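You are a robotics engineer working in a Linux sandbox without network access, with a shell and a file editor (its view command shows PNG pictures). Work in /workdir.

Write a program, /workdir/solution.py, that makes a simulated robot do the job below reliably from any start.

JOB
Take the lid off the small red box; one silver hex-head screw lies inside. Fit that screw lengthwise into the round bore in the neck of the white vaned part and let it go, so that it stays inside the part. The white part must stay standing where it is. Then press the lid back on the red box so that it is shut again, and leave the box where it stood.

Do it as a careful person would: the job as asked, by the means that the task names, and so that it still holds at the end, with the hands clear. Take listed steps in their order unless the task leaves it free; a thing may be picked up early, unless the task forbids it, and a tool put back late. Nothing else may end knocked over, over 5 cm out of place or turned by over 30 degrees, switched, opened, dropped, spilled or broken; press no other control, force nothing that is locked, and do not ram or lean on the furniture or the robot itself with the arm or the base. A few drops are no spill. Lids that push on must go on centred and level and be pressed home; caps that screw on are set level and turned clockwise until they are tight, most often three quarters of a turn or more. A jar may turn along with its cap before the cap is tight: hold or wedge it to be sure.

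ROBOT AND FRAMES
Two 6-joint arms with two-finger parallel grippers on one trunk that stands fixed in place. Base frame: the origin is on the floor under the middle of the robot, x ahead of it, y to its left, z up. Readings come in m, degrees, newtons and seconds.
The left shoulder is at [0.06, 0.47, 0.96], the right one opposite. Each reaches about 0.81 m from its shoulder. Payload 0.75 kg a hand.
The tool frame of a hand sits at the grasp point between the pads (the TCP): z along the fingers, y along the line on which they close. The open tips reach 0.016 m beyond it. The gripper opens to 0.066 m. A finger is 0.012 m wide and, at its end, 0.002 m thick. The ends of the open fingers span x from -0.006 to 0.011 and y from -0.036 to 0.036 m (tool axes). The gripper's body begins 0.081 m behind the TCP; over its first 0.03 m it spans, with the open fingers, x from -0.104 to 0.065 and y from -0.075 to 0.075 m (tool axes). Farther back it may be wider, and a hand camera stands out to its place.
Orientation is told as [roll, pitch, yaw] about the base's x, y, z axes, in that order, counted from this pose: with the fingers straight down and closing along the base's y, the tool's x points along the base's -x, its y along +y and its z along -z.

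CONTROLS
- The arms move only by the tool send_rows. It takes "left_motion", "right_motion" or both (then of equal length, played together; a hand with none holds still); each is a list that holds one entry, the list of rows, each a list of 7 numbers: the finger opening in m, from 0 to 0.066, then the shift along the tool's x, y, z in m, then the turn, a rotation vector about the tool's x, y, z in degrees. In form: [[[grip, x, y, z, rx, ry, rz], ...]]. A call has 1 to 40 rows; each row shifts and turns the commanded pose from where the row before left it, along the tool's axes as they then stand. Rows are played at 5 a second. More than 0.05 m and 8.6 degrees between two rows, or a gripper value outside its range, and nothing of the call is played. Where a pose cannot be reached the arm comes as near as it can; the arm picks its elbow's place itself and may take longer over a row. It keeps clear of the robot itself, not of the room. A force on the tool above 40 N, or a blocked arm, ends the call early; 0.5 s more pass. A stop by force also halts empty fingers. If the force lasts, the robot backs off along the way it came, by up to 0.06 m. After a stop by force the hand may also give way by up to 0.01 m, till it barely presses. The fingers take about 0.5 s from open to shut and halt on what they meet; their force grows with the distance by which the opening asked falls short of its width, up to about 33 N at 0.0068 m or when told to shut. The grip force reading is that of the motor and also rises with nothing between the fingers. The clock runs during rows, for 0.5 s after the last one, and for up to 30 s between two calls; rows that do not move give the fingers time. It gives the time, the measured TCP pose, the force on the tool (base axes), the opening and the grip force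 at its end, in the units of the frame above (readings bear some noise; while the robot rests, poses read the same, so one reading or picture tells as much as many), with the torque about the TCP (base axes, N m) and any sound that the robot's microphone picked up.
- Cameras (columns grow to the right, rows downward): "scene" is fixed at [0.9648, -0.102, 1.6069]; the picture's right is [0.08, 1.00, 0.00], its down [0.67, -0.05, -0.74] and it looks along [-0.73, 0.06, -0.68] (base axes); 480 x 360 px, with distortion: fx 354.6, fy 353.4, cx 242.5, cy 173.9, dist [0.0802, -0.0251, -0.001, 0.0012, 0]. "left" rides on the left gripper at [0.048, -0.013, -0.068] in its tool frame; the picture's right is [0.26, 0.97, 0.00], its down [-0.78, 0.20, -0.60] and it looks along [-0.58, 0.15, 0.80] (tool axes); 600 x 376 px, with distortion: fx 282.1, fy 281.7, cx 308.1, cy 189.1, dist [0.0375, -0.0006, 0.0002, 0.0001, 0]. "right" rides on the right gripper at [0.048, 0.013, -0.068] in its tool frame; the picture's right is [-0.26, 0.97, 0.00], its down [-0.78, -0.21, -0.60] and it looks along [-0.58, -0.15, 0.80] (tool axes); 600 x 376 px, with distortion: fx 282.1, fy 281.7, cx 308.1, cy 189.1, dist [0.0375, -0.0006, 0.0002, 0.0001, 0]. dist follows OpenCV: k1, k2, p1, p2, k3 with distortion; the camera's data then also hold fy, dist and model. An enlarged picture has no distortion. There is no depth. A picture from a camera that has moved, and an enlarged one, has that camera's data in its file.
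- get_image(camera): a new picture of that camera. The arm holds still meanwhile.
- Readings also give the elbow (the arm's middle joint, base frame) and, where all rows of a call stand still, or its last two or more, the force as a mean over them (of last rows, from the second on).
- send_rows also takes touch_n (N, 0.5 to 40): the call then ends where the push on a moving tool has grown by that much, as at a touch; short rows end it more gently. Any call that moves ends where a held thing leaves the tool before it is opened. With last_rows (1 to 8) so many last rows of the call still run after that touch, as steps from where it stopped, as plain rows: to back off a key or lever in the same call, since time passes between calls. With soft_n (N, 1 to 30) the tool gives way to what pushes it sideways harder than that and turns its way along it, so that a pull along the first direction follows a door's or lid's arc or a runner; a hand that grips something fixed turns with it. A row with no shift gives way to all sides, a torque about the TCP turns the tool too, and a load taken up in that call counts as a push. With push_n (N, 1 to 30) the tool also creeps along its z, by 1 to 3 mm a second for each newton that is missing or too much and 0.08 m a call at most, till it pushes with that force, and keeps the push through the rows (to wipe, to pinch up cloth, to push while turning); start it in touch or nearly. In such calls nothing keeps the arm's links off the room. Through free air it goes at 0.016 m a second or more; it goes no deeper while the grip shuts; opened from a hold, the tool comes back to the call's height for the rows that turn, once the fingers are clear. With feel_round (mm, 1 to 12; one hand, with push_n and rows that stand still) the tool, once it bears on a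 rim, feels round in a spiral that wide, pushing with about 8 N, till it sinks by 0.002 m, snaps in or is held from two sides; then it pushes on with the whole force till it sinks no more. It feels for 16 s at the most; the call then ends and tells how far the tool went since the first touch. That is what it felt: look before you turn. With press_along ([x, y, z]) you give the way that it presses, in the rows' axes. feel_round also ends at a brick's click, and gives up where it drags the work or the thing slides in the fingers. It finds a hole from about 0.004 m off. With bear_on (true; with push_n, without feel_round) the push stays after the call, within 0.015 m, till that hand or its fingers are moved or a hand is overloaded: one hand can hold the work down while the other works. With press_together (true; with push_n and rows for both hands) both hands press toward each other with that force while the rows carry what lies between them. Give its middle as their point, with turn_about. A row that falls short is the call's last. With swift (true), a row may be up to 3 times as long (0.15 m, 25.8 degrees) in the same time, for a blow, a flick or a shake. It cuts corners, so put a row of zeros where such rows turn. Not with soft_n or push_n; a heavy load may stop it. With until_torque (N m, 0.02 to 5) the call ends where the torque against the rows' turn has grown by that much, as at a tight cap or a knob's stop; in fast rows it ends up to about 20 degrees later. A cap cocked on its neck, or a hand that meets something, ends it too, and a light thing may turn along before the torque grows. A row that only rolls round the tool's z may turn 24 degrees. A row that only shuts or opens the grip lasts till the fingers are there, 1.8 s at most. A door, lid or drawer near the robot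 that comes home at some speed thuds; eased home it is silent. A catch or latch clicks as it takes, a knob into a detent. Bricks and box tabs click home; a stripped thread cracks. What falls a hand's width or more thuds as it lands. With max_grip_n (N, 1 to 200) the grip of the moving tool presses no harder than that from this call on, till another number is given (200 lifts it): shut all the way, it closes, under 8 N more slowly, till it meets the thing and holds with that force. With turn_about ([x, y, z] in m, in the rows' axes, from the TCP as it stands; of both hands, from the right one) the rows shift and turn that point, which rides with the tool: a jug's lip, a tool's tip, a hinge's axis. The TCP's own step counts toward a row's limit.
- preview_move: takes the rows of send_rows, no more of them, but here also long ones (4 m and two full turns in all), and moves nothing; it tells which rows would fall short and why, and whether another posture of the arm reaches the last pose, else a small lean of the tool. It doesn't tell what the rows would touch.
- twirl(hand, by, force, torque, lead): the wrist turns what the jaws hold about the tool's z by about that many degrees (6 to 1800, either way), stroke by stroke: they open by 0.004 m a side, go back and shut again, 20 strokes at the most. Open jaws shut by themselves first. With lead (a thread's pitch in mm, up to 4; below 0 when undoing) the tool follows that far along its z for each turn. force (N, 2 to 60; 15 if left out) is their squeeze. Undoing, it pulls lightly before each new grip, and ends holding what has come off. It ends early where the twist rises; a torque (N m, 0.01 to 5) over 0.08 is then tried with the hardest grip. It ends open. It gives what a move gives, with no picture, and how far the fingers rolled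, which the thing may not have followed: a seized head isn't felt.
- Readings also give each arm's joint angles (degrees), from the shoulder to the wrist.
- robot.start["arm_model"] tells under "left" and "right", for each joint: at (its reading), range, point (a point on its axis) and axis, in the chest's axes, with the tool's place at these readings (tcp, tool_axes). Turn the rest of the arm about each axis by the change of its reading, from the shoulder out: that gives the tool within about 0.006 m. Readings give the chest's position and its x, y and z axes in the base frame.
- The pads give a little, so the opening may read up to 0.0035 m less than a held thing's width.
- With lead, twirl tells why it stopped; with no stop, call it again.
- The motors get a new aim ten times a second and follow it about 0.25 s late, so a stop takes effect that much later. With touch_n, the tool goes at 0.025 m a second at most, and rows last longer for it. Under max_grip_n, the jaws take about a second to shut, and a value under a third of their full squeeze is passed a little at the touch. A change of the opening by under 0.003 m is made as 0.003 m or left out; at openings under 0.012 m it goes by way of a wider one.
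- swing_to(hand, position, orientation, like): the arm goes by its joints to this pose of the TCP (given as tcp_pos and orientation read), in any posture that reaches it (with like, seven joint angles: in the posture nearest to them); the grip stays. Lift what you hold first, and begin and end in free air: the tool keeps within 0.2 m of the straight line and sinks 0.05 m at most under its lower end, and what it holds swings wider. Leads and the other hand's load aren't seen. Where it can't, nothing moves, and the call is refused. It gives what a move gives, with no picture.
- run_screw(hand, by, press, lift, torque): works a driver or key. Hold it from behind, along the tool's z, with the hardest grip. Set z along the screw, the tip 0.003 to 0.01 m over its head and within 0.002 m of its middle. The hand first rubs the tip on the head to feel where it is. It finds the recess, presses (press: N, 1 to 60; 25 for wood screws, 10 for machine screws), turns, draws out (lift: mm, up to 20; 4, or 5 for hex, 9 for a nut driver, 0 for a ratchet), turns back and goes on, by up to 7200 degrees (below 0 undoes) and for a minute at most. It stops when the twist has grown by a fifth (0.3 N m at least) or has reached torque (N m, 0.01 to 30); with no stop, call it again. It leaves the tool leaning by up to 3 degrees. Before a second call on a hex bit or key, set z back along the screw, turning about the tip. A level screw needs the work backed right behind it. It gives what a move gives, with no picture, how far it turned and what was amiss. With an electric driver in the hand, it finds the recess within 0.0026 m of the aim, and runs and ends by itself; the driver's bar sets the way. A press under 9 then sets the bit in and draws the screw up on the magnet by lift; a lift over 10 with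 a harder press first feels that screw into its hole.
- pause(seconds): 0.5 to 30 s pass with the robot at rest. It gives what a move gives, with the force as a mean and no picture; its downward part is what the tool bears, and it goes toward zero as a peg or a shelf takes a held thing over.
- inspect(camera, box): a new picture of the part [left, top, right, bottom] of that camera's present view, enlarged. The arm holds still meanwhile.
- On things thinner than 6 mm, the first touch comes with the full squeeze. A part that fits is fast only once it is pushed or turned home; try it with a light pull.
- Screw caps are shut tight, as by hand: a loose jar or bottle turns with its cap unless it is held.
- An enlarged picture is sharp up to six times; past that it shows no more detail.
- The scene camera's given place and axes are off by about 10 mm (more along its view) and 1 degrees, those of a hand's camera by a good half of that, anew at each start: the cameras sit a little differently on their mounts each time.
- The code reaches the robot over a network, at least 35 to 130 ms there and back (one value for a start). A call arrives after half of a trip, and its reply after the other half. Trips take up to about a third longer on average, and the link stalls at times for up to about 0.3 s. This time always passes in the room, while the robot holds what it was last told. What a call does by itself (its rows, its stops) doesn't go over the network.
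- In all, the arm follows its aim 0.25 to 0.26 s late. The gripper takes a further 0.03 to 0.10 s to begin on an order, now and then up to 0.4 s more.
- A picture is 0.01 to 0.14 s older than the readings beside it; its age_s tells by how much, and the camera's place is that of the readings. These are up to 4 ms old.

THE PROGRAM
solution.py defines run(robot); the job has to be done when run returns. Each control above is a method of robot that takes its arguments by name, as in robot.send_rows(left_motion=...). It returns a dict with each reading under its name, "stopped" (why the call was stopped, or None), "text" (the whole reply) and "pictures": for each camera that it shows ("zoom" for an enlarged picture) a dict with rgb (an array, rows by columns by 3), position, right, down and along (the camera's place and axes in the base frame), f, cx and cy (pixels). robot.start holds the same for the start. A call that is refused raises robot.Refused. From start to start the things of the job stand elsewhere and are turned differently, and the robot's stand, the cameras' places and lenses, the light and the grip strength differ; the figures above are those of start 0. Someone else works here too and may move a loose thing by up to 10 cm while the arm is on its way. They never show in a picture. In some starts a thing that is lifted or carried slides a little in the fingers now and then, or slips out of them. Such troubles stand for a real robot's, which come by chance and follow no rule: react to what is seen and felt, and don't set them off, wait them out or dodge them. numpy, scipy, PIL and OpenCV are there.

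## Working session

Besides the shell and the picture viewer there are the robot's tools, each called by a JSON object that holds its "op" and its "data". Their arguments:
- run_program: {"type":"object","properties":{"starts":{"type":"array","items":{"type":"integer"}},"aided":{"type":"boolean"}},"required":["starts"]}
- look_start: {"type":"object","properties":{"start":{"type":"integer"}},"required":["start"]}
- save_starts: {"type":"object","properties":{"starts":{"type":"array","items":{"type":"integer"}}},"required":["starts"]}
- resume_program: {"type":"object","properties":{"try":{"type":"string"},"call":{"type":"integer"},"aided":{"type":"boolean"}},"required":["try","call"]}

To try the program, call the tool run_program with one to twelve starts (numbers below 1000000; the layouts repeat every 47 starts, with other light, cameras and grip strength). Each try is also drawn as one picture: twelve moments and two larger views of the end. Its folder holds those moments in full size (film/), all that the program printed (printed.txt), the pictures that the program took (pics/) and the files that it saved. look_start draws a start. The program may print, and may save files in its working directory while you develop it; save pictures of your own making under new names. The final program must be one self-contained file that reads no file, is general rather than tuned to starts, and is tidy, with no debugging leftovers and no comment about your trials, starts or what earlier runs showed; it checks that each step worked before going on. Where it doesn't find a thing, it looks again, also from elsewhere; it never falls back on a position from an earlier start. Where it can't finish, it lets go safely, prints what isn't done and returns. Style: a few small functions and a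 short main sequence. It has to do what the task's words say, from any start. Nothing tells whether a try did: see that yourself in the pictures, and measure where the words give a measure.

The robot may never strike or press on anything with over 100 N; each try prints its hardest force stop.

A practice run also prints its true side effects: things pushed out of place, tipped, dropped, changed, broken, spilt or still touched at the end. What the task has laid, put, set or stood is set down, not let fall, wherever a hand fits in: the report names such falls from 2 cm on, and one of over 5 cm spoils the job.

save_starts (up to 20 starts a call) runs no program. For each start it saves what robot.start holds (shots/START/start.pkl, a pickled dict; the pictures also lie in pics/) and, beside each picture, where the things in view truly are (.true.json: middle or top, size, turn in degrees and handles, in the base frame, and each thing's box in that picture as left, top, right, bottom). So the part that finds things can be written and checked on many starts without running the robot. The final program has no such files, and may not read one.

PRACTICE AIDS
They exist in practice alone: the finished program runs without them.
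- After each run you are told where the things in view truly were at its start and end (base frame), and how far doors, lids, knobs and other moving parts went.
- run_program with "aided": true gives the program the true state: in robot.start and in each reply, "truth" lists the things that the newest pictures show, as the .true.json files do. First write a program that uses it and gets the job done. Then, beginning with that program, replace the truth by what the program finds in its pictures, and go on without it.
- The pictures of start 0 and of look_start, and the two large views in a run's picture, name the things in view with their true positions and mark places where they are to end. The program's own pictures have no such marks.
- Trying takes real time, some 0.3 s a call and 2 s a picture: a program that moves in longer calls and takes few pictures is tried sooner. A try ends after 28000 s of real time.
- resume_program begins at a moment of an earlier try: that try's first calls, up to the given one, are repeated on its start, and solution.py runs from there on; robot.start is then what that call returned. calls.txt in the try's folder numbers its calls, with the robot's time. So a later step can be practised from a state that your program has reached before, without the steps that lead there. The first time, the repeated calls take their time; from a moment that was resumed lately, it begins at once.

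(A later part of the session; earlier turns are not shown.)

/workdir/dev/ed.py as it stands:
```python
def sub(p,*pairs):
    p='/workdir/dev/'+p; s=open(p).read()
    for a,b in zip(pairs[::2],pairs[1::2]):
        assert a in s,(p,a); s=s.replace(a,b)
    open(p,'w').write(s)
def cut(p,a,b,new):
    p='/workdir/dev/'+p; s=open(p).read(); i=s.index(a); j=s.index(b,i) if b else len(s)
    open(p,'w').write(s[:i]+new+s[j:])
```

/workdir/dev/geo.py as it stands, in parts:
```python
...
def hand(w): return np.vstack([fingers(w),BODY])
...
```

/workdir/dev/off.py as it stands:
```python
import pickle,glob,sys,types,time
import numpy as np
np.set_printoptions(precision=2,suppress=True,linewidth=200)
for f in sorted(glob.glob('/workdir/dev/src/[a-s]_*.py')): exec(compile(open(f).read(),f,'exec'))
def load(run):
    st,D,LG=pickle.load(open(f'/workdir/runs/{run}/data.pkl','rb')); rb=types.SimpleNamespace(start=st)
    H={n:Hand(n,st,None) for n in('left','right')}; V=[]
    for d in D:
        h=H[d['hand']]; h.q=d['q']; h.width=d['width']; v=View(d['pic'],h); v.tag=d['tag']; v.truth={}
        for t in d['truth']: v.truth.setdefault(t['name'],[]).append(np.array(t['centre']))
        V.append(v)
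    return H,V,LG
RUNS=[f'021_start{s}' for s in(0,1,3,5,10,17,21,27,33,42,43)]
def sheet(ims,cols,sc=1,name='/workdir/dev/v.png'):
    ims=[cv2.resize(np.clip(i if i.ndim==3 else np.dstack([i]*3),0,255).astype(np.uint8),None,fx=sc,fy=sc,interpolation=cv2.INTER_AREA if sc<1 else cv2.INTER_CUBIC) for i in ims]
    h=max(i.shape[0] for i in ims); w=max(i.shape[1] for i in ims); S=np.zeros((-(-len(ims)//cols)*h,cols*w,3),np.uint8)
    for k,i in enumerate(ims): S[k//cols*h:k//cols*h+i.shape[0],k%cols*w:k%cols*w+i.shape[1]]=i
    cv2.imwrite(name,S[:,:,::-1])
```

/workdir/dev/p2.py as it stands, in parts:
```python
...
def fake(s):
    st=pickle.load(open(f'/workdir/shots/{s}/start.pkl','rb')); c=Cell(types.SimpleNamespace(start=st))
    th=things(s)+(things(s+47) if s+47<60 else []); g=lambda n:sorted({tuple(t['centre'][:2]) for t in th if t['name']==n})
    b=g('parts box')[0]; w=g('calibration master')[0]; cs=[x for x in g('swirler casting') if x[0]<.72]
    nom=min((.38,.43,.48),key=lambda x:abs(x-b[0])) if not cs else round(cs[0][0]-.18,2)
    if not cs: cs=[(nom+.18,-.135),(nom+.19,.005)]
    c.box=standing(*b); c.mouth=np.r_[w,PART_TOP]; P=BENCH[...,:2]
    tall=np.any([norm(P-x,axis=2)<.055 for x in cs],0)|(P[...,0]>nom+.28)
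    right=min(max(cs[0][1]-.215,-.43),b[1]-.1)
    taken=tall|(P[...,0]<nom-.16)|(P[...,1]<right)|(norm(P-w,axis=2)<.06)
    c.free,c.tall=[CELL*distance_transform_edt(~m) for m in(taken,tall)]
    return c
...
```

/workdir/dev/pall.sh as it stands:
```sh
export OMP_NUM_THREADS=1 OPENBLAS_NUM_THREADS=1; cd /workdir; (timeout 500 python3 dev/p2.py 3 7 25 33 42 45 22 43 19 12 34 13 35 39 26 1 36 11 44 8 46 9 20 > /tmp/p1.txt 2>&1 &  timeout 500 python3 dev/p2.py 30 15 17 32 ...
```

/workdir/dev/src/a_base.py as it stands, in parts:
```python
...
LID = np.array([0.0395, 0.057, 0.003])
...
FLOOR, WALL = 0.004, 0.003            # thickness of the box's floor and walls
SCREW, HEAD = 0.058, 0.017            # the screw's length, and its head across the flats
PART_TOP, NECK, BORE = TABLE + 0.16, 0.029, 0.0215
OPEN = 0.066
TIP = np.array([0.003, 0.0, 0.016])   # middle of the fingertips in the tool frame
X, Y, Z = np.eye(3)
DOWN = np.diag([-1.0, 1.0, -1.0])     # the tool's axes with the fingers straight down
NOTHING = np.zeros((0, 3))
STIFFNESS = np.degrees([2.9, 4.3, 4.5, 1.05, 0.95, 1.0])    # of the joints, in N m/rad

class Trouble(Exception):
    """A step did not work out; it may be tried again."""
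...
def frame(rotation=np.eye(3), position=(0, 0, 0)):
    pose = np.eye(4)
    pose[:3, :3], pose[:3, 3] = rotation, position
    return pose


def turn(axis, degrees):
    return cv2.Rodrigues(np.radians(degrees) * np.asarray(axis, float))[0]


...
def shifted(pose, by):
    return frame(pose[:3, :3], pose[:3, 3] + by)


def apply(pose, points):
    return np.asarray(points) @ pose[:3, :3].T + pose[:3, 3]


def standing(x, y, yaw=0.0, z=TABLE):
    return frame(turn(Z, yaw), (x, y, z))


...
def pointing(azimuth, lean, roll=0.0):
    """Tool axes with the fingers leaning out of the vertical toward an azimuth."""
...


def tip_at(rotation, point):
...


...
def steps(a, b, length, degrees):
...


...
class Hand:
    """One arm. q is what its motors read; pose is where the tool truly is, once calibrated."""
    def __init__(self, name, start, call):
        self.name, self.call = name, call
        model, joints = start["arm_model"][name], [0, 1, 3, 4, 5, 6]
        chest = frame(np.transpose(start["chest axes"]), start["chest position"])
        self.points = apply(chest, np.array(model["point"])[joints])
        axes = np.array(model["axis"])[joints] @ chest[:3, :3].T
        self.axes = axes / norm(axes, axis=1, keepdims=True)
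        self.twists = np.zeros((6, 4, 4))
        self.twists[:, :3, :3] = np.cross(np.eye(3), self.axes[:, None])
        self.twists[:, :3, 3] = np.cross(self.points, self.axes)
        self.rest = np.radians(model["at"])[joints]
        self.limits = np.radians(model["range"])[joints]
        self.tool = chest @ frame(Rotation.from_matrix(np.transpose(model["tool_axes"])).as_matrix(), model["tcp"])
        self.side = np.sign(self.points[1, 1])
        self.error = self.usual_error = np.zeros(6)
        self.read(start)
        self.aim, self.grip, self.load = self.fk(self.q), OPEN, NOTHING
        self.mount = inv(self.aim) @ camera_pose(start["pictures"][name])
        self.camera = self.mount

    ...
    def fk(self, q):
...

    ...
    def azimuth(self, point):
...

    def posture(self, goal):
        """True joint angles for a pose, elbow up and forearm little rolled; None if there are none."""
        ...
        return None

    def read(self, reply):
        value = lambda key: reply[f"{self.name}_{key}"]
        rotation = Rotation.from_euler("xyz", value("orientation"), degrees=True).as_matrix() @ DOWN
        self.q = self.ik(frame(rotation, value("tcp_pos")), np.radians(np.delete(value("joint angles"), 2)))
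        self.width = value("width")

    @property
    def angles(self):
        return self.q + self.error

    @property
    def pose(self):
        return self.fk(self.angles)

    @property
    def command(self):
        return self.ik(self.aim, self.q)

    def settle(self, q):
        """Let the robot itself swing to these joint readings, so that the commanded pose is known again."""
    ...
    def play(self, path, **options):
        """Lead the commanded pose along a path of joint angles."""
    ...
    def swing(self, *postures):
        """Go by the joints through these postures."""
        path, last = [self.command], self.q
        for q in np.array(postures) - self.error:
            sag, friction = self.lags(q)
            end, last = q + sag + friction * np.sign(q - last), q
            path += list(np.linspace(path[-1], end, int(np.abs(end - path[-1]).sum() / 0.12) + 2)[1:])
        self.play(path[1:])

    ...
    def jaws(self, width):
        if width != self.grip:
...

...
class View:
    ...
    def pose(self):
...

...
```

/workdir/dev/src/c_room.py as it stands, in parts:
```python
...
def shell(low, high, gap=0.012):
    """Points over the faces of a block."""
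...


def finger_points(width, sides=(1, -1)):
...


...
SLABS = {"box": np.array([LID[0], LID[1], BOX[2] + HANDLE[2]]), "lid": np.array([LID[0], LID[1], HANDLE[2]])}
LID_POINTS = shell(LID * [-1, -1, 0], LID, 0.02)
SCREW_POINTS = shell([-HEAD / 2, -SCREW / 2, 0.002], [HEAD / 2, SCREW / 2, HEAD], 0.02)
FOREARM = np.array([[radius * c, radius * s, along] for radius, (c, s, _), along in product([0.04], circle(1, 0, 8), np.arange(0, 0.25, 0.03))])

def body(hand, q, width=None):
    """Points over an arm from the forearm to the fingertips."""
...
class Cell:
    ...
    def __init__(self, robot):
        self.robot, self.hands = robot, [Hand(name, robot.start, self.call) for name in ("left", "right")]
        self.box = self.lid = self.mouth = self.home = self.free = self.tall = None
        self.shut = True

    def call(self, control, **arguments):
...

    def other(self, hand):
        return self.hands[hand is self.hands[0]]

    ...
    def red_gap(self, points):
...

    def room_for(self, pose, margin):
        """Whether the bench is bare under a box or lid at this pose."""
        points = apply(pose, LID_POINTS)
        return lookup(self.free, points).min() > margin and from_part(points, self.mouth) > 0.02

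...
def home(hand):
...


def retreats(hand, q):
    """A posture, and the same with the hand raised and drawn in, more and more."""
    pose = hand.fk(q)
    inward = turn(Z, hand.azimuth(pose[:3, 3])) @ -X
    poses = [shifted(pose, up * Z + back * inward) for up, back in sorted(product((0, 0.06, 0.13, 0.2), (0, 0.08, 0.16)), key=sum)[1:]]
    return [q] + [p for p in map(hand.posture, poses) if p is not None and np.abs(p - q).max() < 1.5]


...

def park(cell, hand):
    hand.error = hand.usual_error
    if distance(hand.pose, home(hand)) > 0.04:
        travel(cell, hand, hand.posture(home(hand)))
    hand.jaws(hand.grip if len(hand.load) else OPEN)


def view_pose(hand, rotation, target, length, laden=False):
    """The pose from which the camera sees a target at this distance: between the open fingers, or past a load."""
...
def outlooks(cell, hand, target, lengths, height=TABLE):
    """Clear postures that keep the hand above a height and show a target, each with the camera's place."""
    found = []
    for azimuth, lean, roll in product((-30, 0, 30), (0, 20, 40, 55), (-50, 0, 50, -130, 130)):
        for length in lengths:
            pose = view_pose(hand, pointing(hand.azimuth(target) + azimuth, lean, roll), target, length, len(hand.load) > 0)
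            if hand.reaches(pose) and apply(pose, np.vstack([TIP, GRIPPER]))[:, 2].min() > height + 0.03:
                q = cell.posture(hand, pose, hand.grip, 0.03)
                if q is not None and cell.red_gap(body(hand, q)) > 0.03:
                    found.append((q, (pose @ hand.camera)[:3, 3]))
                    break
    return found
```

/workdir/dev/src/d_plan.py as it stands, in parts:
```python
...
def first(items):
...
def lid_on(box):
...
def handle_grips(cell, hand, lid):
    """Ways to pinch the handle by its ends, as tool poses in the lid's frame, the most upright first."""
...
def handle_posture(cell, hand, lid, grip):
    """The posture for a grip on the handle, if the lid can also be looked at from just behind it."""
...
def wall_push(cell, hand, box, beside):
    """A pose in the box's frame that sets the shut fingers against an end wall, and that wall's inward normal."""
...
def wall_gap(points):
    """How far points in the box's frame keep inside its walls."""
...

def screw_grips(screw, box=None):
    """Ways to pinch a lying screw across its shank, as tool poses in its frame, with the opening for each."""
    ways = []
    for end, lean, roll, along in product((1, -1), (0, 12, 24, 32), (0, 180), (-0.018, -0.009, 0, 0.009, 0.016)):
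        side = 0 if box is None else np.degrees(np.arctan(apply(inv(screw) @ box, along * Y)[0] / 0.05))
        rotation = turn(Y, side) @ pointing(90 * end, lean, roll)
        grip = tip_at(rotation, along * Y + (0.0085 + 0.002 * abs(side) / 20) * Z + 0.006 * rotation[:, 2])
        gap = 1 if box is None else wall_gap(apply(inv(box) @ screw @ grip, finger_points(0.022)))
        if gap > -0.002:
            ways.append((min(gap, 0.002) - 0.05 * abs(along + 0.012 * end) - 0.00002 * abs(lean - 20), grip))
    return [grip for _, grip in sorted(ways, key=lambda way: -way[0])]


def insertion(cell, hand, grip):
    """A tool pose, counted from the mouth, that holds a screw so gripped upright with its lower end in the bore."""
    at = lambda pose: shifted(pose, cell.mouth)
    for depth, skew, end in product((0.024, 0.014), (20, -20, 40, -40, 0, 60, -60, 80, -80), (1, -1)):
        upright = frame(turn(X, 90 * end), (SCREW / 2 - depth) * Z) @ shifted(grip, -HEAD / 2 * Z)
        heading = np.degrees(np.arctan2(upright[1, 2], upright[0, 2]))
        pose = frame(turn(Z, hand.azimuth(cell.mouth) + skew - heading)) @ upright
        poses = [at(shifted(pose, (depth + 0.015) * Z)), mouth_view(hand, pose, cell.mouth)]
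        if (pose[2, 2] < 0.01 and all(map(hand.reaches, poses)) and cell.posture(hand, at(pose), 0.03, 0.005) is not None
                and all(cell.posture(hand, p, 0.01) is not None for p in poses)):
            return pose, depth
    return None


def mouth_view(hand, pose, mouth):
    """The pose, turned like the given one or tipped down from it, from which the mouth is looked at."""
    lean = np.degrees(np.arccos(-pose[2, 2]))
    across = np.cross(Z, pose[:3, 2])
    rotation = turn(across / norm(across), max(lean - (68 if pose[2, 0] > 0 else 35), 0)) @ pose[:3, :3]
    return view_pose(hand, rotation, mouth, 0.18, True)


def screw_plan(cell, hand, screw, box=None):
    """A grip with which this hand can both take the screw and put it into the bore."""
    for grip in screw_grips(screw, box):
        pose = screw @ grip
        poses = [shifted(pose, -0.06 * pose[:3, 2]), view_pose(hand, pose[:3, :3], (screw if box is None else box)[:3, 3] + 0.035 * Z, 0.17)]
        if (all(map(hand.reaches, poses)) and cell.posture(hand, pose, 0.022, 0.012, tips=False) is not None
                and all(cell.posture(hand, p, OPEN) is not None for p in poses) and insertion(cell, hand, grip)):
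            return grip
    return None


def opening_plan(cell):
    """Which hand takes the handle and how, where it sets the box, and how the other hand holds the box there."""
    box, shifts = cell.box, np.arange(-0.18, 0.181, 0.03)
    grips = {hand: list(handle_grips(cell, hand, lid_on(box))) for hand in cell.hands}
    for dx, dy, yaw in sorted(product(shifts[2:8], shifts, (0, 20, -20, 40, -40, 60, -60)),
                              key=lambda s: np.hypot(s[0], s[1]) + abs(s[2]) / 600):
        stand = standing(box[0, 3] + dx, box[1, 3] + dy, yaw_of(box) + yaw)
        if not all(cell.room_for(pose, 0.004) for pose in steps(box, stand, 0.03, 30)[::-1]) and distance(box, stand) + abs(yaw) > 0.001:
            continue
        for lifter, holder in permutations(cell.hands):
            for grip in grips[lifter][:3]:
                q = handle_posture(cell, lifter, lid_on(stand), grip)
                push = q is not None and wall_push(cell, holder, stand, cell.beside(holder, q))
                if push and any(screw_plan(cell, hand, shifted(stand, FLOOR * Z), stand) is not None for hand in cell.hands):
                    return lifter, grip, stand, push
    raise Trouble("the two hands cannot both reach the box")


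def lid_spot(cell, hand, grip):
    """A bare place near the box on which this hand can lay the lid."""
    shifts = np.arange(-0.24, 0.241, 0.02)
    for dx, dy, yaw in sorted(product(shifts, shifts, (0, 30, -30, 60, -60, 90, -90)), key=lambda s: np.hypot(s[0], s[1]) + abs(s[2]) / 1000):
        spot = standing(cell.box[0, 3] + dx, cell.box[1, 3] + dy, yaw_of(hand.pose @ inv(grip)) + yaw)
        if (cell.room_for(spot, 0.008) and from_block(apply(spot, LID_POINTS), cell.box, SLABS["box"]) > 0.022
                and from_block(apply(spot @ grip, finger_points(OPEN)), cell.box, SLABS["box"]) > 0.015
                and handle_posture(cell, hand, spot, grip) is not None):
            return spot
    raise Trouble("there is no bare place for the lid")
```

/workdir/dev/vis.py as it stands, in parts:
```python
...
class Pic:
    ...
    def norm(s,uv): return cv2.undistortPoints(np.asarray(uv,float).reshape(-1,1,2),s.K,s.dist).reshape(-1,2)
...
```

View /workdir/dev/v.png

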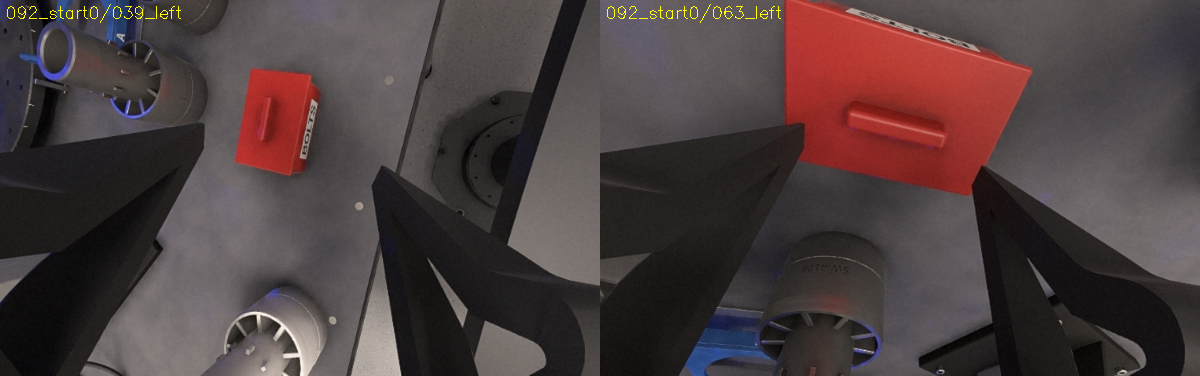

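```bash
cd /workdir; python3 - <<'E'
exec(open('/workdir/dev/ed.py').read())
sub('src/a_base.py','''        self.error = self.usual_error = np.zeros(6)
        self.read(start)
        self.aim, self.grip, self.load = self.fk(self.q), OPEN, NOTHING
''','''        self.error = self.usual_error = np.zeros(6)
        self.thing, self.hold = None, frame()    # what the fingers hold, and its pose in the tool frame
        self.read(start)
        self.aim, self.grip = self.fk(self.q), OPEN
''','''        self.width = value("width")
''','''        self.width = value("width")
        if self.width < 0.003:
            self.thing = None
''','''    @property
    def command(self):''','''    @property
    def load(self):
        return apply(self.hold, POINTS[self.thing])

    @property
    def command(self):''','''NOTHING = np.zeros((0, 3))
''','','''            path += list(np.linspace(path[-1], end, int(np.abs(end - path[-1]).sum() / 0.12) + 2)[1:])
        self.play(path[1:])''','''            path += list(np.linspace(path[-1], end, int(np.abs(end - path[-1]).sum() / 0.12) + 2))
        self.play(path[2:])''')
sub('src/c_room.py','''LID_POINTS = shell(LID * [-1, -1, 0], LID, 0.02)
SCREW_POINTS = shell([-HEAD / 2, -SCREW / 2, 0.002], [HEAD / 2, SCREW / 2, HEAD], 0.02)
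''','''POINTS = {"lid": shell(LID * [-1, -1, 0], LID, 0.02), None: np.zeros((0, 3)),
          "screw": shell([-HEAD / 2, -SCREW / 2, 0.002], [HEAD / 2, SCREW / 2, HEAD], 0.02)}
''','apply(pose, LID_POINTS)','apply(pose, POINTS["lid"])',
'''        self.shut = True
''','''        self.shut, self.dice = True, np.random.default_rng(0)
''','''    def other(self, hand):''','''    def holding(self, thing):
        return next((hand for hand in self.hands if hand.thing == thing), None)

    def nearest_first(self, pose):
        return sorted(self.hands, key=lambda hand: norm(hand.points[1] - pose[:3, 3]))

    def other(self, hand):''',
'hand.jaws(hand.grip if len(hand.load) else OPEN)','hand.jaws(hand.grip if hand.thing else OPEN)','len(hand.load) > 0)','bool(hand.thing))')
cut('src/c_room.py','def retreats(','def park(','''def route(start, goal, free, dice, low, high):
    """Postures that lead from start to goal in straight, free pieces; sought at random between low and high."""
    clear = lambda a, b: all(map(free, np.linspace(a, b, int(np.abs(b - a).sum() / 0.07) + 2)[1:]))
    nearest = lambda ways, q: min(ways, key=lambda way: norm(way[-1] - q))
    trees, out, back = ([[start]], [[goal]]), [start], [goal]
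    for attempt in range(800):
        if out and clear(out[-1], back[-1]):
            way, postures = out + back[::-1], [start]
            while len(way) > 1:
                way = way[next(i for i in range(len(way) - 1, 0, -1) if i == 1 or clear(way[0], way[i])):]
                postures.append(way[0])
            return postures[1:]
        side, lure, out = attempt % 2, dice.uniform(low, high), None
        way = nearest(trees[side], lure)
        q = way[-1] + (lure - way[-1]) * min(1, dice.uniform(0.2, 0.9) / norm(lure - way[-1]))
        if clear(way[-1], q):
            trees[side].append(way + [q])
            out, back = (nearest(tree, q) for tree in trees)
    return None


def travel(cell, hand, goal):
    """Swing to a posture, by way of other postures where things are in the way."""
    if goal is None:
        raise Trouble(f"the {hand.name} hand does not reach")
    beside = cell.beside(hand)

    def gap(q):
        points = np.vstack([body(hand, q), apply(hand.fk(q), hand.load)])
        return min(cell.gap(points), cell.red_gap(points), beside(points))

    ends = [(hand.angles, gap(hand.angles)), (goal, max(gap(goal), 0.004))]
    free = lambda q: gap(q) > min(0.026, *(room - 0.003 + 0.025 * norm(q - end) for end, room in ends))
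    span = np.array([hand.angles, goal, hand.posture(home(hand))])
    way = route(hand.angles, goal, free, cell.dice, np.maximum(span.min(0) - 0.35, hand.limits[:, 0] + 0.15),
                np.minimum(span.max(0) + 0.25, hand.limits[:, 1] - 0.15))
    if way is None:
        raise Trouble(f"the {hand.name} hand has no clear way")
    len(way) > 1 and note("    route", hand.name, len(way))  # dbg
    hand.swing(*way)


''')
sub('src/d_plan.py','apply(spot, LID_POINTS)','apply(spot, POINTS["lid"])')
E
cat > /tmp/a.py <<'E'
exec(open('/workdir/dev/p2.py').read().split("if __name__")[0])
def note(*a): print(*a,end=' ')
Hand.swing=lambda s,*w:(print(np.round(np.abs(np.diff([s.q,*w],axis=0)).sum(),1),'vs',round(np.abs(s.q-w[-1]).sum(),1),end=' | '),setattr(s,'q',w[-1]))
for s in (2,0,5,4,13,22,3):
  c=fake(s)
  for h in c.hands: h.q=h.posture(home(h))
  A,grip,stand,(push,inw)=opening_plan(c); B=c.other(A); t=time.time(); travel(c,A,A.posture(view_pose(A,grip[:3,:3],apply(c.box,.035*Z),.17))); A.q=A.posture(lid_on(stand)@grip); c.box=stand
  g=B.posture(view_pose(B,(stand@push)[:3,:3],apply(stand,0.035*Z),0.22)); travel(c,B,g); B.grip=0; B.q=B.posture(stand@shifted(push,-0.03*inw-.02*push[:3,2])); travel(c,B,B.posture(home(B))); print(s,round(time.time()-t,1))
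E
python3 /tmp/a.py
```

```text
    route left 2 2.8 vs 2.6 |     route right 3 9.1 vs 6.8 |     route right 5 7.9 vs 7.1 | 2 1.4
    route left 3 3.2 vs 2.9 |     route right 4 7.5 vs 6.7 |     route right 4 7.0 vs 6.9 | 0 2.5
    route left 2 2.8 vs 2.5 |     route right 3 9.2 vs 6.8 |     route right 5 7.8 vs 7.2 | 5 1.4
2.9 vs 2.9 |     route left 2 6.0 vs 5.5 |     route left 3 6.2 vs 5.6 | 4 1.1
2.4 vs 2.4 |     route left 2 5.7 vs 5.4 |     route left 2 6.2 vs 5.8 | 13 0.7
1.8 vs 1.8 |     route left 2 6.1 vs 6.0 |     route left 4 7.5 vs 6.7 | 22 1.1
    route right 2 2.8 vs 1.7 |     route left 2 6.1 vs 6.0 |     route left 3 7.3 vs 6.7 | 3 1.2
```

```bash
cd /workdir; python3 - <<'E'
exec(open('/workdir/dev/ed.py').read())
cut('src/d_plan.py','def screw_grips(','def mouth_view','''def screw_grips(screw, box=None):
    """Ways to pinch a lying screw across its shank, as tool poses in its frame, the best first."""
    ways = []
    for lean, roll, along in product((0, 8, -8, 16, -16, 28, -28), (0, 180), (-0.014, -0.006, 0.002, 0.008, 0.013)):
        side = 0 if box is None else np.degrees(np.arctan(apply(inv(screw) @ box, along * Y)[0] / 0.05))
        rotation = turn(Y, side) @ pointing(90, lean, roll)
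        grip = tip_at(rotation, along * Y + (0.0085 + 0.002 * abs(side) / 20) * Z + 0.006 * rotation[:, 2])
        gap = 1 if box is None else wall_gap(apply(inv(box) @ screw @ grip, finger_points(PINCH)))
        if gap > -0.002:
            ways.append((min(gap, 0.003) - 0.1 * abs(along - 0.008) - 0.00002 * abs(lean + 8), grip))
    return [grip for _, grip in sorted(ways, key=lambda way: -way[0])]


def insertion(cell, hand, grip, ends=(1, -1)):
    """A tool pose, counted from the mouth, that holds a screw so gripped upright in the bore, and how deep.
    With end 1 the screw's tip is down, with -1 its head."""
    at = lambda pose: shifted(pose, cell.mouth)
    for end, depth, skew in product(ends, (0.022, 0.014, 0.008), (20, -20, 40, -40, 0, 60, -60, 80, -80)):
        upright = frame(turn(X, 90 * end), (SCREW / 2 - depth) * Z) @ shifted(grip, -HEAD / 2 * Z)
        heading = np.degrees(np.arctan2(upright[1, 2], upright[0, 2]))
        pose = frame(turn(Z, hand.azimuth(cell.mouth) + skew - heading)) @ upright
        poses = [at(shifted(pose, (depth + 0.015) * Z)), mouth_view(hand, pose, cell.mouth)]
        if (pose[2, 2] < 0.01 and all(map(hand.reaches, poses)) and cell.posture(hand, at(pose), PINCH, 0.005) is not None
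                and all(cell.posture(hand, p, 0.01) is not None for p in poses)):
            return pose, depth
    return None


''')
cut('src/d_plan.py','def screw_plan(','def opening_plan','''def screw_plan(cell, hand, screw, box, end=1):
    """A grip with which this hand can both take the screw and put it into the bore."""
    for grip in screw_grips(screw, box):
        pose = screw @ grip
        target = screw[:3, 3] if box is None else apply(box, 0.035 * Z)
        poses = [shifted(pose, -0.06 * pose[:3, 2]), view_pose(hand, pose[:3, :3], target, 0.17)]
        if (end * grip[1, 2] < 0.01 and all(map(hand.reaches, poses)) and cell.posture(hand, pose, PINCH, 0.012, tips=False) is not None
                and all(cell.posture(hand, p, OPEN) is not None for p in poses) and insertion(cell, hand, grip, [end])):
            return grip
    return None


''')
sub('src/d_plan.py','screw_plan(cell, hand, shifted(stand, FLOOR * Z), stand)','screw_plan(cell, hand, stand @ frame(position=(0, 0.012, FLOOR)), stand)')
sub('src/a_base.py','OPEN = 0.066\n','OPEN, PINCH = 0.066, 0.022            # openings of the fingers: wide, and round the screw\n')
sub('p2.py','''        for h in c.hands:
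            g=screw_plan(c,h,shifted(stand,FLOOR*Z),stand)''','''        for h in c.hands: h.q=h.posture(home(h))
        for h in c.hands:
            g=screw_plan(c,h,stand@frame(position=(0,.012,FLOOR)),stand)''',"    c.free,c.tall=","    for h in c.hands: h.q=h.posture(home(h))\n    c.free,c.tall=")
E
bash dev/pall.sh | cut -c1-210
```

```text
3 [ .48 -.29] [.51 .01] right lean 0 stand [-.09 .06] 0 push (-75, 62) [ 58 57 65 -8 -15 132.] spot [ .12 -.04] 0 r (-90, 8) .012 ins (66, 82) down .022 2.5
7 [ .43 -.25] [ .48 -.02] right lean 0 stand [ .03] 20 push (-62, 62) [ 68 6 59 -84 22 131.] spot [-.1 -.04] 20 r (-90, 8) .012 ins (67, 82) down .022 1.9
25 [ .38 -.24] [ .41 -.03] right lean 0 stand [-.09 -.03] 0 push (-90, 62) [ 65 57 63 -89 -22 137.] spot [ .12 - ] 0 r (-90, 8) .012 ins (71, 82) down .022 8.8
33 [ .43 -.23] [ .38 - ] the two hands cannot both reach the box 31.8
42 [ .43 -.22] [ .44 -.06] right lean 0 stand [-.03  ] 40 push (-90, 62) [ 7 56 66 83 -18 -132.] spot [ .14 -.04] 10 r (-90, 8) .012 ins (67, 82) down .022 5.3
45 [ .43 -.22] [.4 .03] right lean 0 stand [-.03  ] 40 push (-90, 62) [ 7 56 67 81 -18 -13.] spot [.06 .1 ] 40 r (-90, 8) .012 ins (76, 82) down .022 9.1
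22 [ .43 -.21] [.48 .09] right lean 0 stand [ .] 0 push (-75, 62) [ 54 59 61 88 18 -64.] spot [ .12 -.06] 0 r (-90, 8) .012 ins (33, 82) down .022 .2
43 [ .43 -.17] [ .4 -.05] the two hands cannot both reach the box 7.2
19 [ .43 -.17] [.48 .05] right lean 0 stand [ .] 20 push (-62, 62) [ 65 5 79 68 -22 -2.] spot [-.1 -.04] 20 r (-90, 8) .012 ins (71, 82) down .022 1.6
12 [ .48 -.15] [.44 .03] right lean 12 stand [-.03 -.03] 20 push (-50, 62) [ 68 57 64 -85 33 139.] spot [.08 .08] 20 r (-90, 8) .012 ins (72, 82) down .022 5.8
34 [ .43 -.14] [.47 .1 ] right lean 12 stand [ .] 0 push (-50, 62) [ 59 46 86 28 -16 12.] spot [- -.14] 0 r (-90, 8) .012 ins (35, 82) down .022 .6
13 [ .43 -.13] [.5 .14] right lean 0 stand [ .] 0 push (-75, 62) [ 48 48 84 -67 -26 86.] spot [- -.14] 0 r (-90, 8) .006 ins (74, 82) up .014 .3
35 [ .43 -.13] [.51 .08] right lean 0 stand [ .] 0 push (-62, 62) [ 53 46 88 -27 -17 57.] spot [- -.14] 0 r (-90, 8) .012 ins (30, 82) down .022 .3
39 [ .38 -.12] [.33 .11] right lean 12 stand [ .03 -.03] 40 push (-90, 62) [ 66 46 87 45 -2 24.] spot [-.1 -.04] 40 r (-90, 8) .012 ins (85, 82) down .022 36.9
26 [ .43 -.12] [.46 .05] right lean 0 stand [-.06  ] 0 push (-62, 62) [ 59 4 10 -7 -22 4.] spot [ .12 -.06] 0 l (-90, 28) -.004 ins (-26, 62) up .008 r (-90, 8) .012 ins (72, 82) down .022 4.2
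1 [ .38 -.11] [.43 .13] right lean 0 stand [  -.03] 0 push (-62, 62) [ 59 43 95 -8 -2 41.] spot [- .14] 0 r (-90, 8) .012 ins (38, 82) down .022 1.8
36 [ .48 -.11] [.47 .15] right lean 0 stand [ .] 20 push (-62, 62) [ 57 46 88 41 -2 2.] spot [-.1 -.04] 20 r (0, 0) .005 ins (77, 90) up .008 1.8
11 [ .43 -.1 ] [.38 .12] right lean 0 stand [ .03 -.03] 20 push (-62, 62) [ 6 48 84 54 -2 -9.] spot [-.1 -.04] 20 r (-90, 8) .012 ins (42, 82) down .022 14.3
44 [ .38 -.1 ] [.39 .06] right lean 12 stand [-.06 -.12] 20 push (-105, 62) [ 63 5 78 -66 -21 114.] spot [.1 .04] 20 r (-90, 8) .012 ins (79, 82) down .022 63.7
8 [ .42 -.1 ] [.5 .15] right lean 0 stand [ .] 0 push (-62, 62) [ 52 41 98 -25 -22 53.] spot [- -.14] 0 l (-90, 28) -.004 ins (-16, 62) up .008 r (-90, 8) .006 ins (75, 82) up .014 .5
46 [ .41 -.1 ] [.42 .07] right lean 0 stand [ .] 60 push (-105, 62) [ 67 42 97 48 -27 -69.] spot [-.04 -.1 ] 60 l (-90, 28) -.004 ins (-28, 62) up .008 r (-90, 8) .012 ins (76, 82) down .022 21.9
9 [ .48 -.1 ] [.5 .1] right lean 0 stand [ .] 20 push (-62, 62) [ 56 45 9 39 -2 5.] spot [-.1 -.04] 20 r (0, 0) .011 ins (32, 90) down .014 1.6
20 [ .38 -.1 ] [.38 .1 ] right lean 0 stand [-.03 -.12] 0 push (-75, 62) [ 62 51 76 -54 -15 82.] spot [ .12 -.02] 0 r (-90, 8) .012 ins (81, 82) down .022 45.9
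30 [ .43 -.1 ] [.47 .12] right lean 0 stand [  -.03] 0 push (-50, 62) [ 58 45 9 22 -18 43.] spot [- -.14] 0 r (-90, 8) .006 ins (75, 82) up .014 1.3
15 [ .43 -.09] [.45 .05] there is no bare place for the lid 7.1
17 [ .43 -.09] [.33 .15] right lean 12 stand [-.03 -.03] 0 push (-105, 54) [ 44 52 69 67 5 -163.] spot [ .12 -.06] 0 r (-90, 8) .012 ins (46, 82) down .022 4.0
32 [ .38 -.09] [.33 .17] right lean 0 stand [  -.09] 0 push (-62, 62) [ 61 47 85 -4 -14 63.] spot [ .12 -.06] 0 r (-90, 8) .012 ins (47, 82) down .022 2.6
37 [ .43 -.08] [.45 .11] right lean 0 stand [  -.03] 20 push (-62, 62) [ 62 43 94 47 -25 1.] spot [-.08 .12] -40 l (-90, 28) -.004 ins (-23, 62) up .008 r (-90, 8) .012 ins (36, 82) down .022 7.3
40 [ .48 -.07] [.4 .18] right lean 12 stand [-.03 -.03] 0 push (-50, 62) [ 53 43 94 9 -19 28.] spot [- -.14] 0 r (0, 0) .005 ins (82, 90) up .008 3.2
4 [ .43 -.06] [.49 .24] right lean 0 stand [ .] 0 push (-75, 62) [ 42 41 99 -62 -33 75.] spot [- -.14] 0 l (-90, 16) .008 ins (-8, 74) up .022 .3
16 [ .43 -.06] [.54 .12] right lean 0 stand [ .] 0 push (-62, 62) [ 47 39 104 -3 -27 55.] spot [-.02 -.14] 0 l (-90, 16) .008 ins (-16, 74) up .022 r (0, 0) .005 ins (71, 90) up .008 .6
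21 [ .41 -.05] [.48 .22] right lean 0 stand [ .] 0 push (-62, 62) [ 48 36 109 -25 -29 51.] spot [-.12 - ] 0 l (-90, 16) .008 ins (-11, 74) up .022 1.3
23 [ .45 -.05] [.47 .23] right lean 0 stand [ .] 0 push (-62, 62) [ 44 39 103 -36 -27 59.] spot [-.12 - ] 0 l (-90, 16) .008 ins (-11, 74) up .022 .9
27 [ .55 -.05] [.43 .16] right lean 24 stand [-.03 -.03] 60 push (-90, 62) [ 6 48 83 72 -28 6.] spot [-.04 -.1 ] 60 r (-90, 16) .008 ins (80, 74) up .022 3.5
29 [ .43 -.05] [.52 .12] right lean 0 stand [ .] 0 push (-50, 62) [ 52 37 107 3 -26 58.] spot [- -.14] 0 l (-90, 16) .008 ins (-17, 74) up .022 1.0
6 [ .43 -.02] [.47 .12] left lean 24 stand [-.03  ] 0 push (90, 62) [ 3 37 109 -83 -5 10.] spot [-.06 .14] 0 l (-90, 8) .006 ins (-21, 82) up .014 r (0, 0) .005 ins (76, 90) up .008 1.5
14 [ .43 -.02] [.49 .15] left lean 24 stand [ .] 0 push (90, 62) [ 29 4 101 -87 -51 105.] spot [-.06 .14] 0 l (-90, 8) .006 ins (-16, 82) up .014 .3
24 [ .43 - ] [.42 .24] left lean 12 stand [ .] 0 push (90, 62) [ 3 41 10 -87 -5 106.] spot [.12 .12] 0 l (-90, 8) .006 ins (7, 82) up .014 .3
10 [.37  ] [.46 .15] left lean 0 stand [ .] 0 push (90, 62) [ 35 35 112 -77 -48 97.] spot [-.04 .22] 0 l (-90, 8) .012 ins (-19, 82) down .022 .4
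31 [.48 .03] [.46 .19] left lean 12 stand [ .] 0 push (90, 62) [ 31 48 82 85 5 -61.] spot [.1 .24] 0 l (-90, 8) .006 ins (-15, 82) up .014 .6
28 [.43 .04] [.49 .27] left lean 0 stand [ .] 0 push (90, 62) [ 35 43 94 -86 -47 11.] spot [-.04 .14] 0 l (-90, 8) .012 ins (-5, 82) down .022 .2
41 [.43 .05] [.35 .19] left lean 0 stand [ .] 0 push (90, 62) [ 36 44 91 -87 -45 113.] spot [.06 .14] 0 l (-90, 8) .012 ins (-4, 82) down .022 .3
18 [.43 .06] [.42 .2 ] left lean 0 stand [ .] 0 push (90, 62) [ 37 45 9 -87 -45 113.] spot [.1 .22] 0 l (0, 0) .005 ins (-17, 90) up .008 .6
0 [.43 .07] [.37 .33] left lean 0 stand [ .] 0 push (90, 62) [ 38 46 87 -87 -44 115.] spot [.02 .14] 0 l (-90, 8) .012 ins (35, 82) down .022 .2
38 [.38 .08] [.43 .38] left lean 0 stand [ .] 0 push (90, 62) [ 43 42 97 -78 -41 107.] spot [.12 .06] 0 l (-90, 8) .012 ins (27, 82) down .022 .2
2 [.43 .11] [.47 .25] left lean 0 stand [ .] 0 push (90, 62) [ 42 5 79 -89 -41 121.] spot [-.08 -.14] 0 l (0, 0) .005 ins (-8, 90) up .008 .4
5 [.43 .12] [.38 .31] left lean 0 stand [ .] 0 push (90, 62) [ 42 5 78 -9 -41 122.] spot [-.06 -.14] 0 l (-90, 8) .012 ins (33, 82) down .022 .3
```

```bash
cd /workdir; cat > /tmp/a.py <<'E'
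exec(open('/workdir/dev/p2.py').read().split("if __name__")[0])
for s in (43,33):
  c=fake(s); L,R=c.hands; box=c.box; print(s,box[:2,3],c.mouth)
  for dx in (-0.11,-0.09,-0.06):
   for dy in (-0.06,-0.03,0,0.03):
    out=[]
    for yaw in (-20,0,20,40):
      st=standing(box[0,3]+dx,box[1,3]+dy,yaw)
      ok=all(c.room_for(p,0.004) for p in steps(box,st,0.03,30)); g=next(handle_grips(c,R,lid_on(st)),None)
      if g is None: out.append('nogrip'); continue
      q=handle_posture(c,R,lid_on(st),g); w=wall_push(c,L,st,c.beside(L,q))
      out.append(('room' if ok else '-')+('+push' if w else '')+('+screw' if screw_plan(c,R,st@frame(position=(0,.012,FLOOR)),st) is not None else ''))
    print(dx,dy,out)
E
python3 /tmp/a.py
```

```text
43 [ 0.43 -0.17] [ 0.4  -0.05  0.94]
-0.11 -0.06 ['-+screw', '-+screw', '-+screw', '-+screw']
-0.11 -0.03 ['-+screw', 'room+screw', '-+screw', '-+screw']
-0.11 0 ['-+screw', '-+screw', '-+screw', '-+screw']
-0.11 0.03 ['-', '-+screw', '-', '-+screw']
-0.09 -0.06 ['-+screw', '-+screw', '-+screw', '-+screw']
-0.09 -0.03 ['room+screw', 'room+screw', 'room+screw', '-+screw']
-0.09 0 ['-+screw', '-+screw', '-+screw', '-+screw']
-0.09 0.03 ['-', '-', '-', '-']
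-0.06 -0.06 ['-+screw', '-+screw', '-+screw', '-+screw']
-0.06 -0.03 ['room+screw', 'room+screw', 'room+screw', 'room+screw']
-0.06 0 ['-+screw', '-', '-+screw', '-+screw']
-0.06 0.03 ['nogrip', 'nogrip', '-', '-']
33 [ 0.43 -0.23] [ 0.38 -0.    0.94]
-0.11 -0.06 ['-+screw', 'room+screw', '-+screw', '-+screw']
-0.11 -0.03 ['-+screw', 'room+screw', '-+screw', '-+screw']
-0.11 0 ['-+screw', 'room+screw', '-+screw', '-+screw']
-0.11 0.03 ['-+screw', 'room+screw', '-+screw', '-+screw']
-0.09 -0.06 ['-+screw', 'room+screw', '-+screw', '-+screw']
-0.09 -0.03 ['room+screw', 'room+screw', 'room+screw', 'room+screw']
-0.09 0 ['room+screw', 'room+screw', 'room+screw', 'room+screw']
-0.09 0.03 ['room+screw', 'room+screw', 'room+screw', 'room+screw']
-0.06 -0.06 ['-+screw', 'room+screw', '-+screw', '-+screw']
-0.06 -0.03 ['room+screw', 'room+screw', 'room+screw', 'room+screw']
-0.06 0 ['room+screw', 'room+screw', 'room+screw', 'room+screw']
-0.06 0.03 ['room+screw', 'room+screw', 'room+screw', 'room+screw']
```

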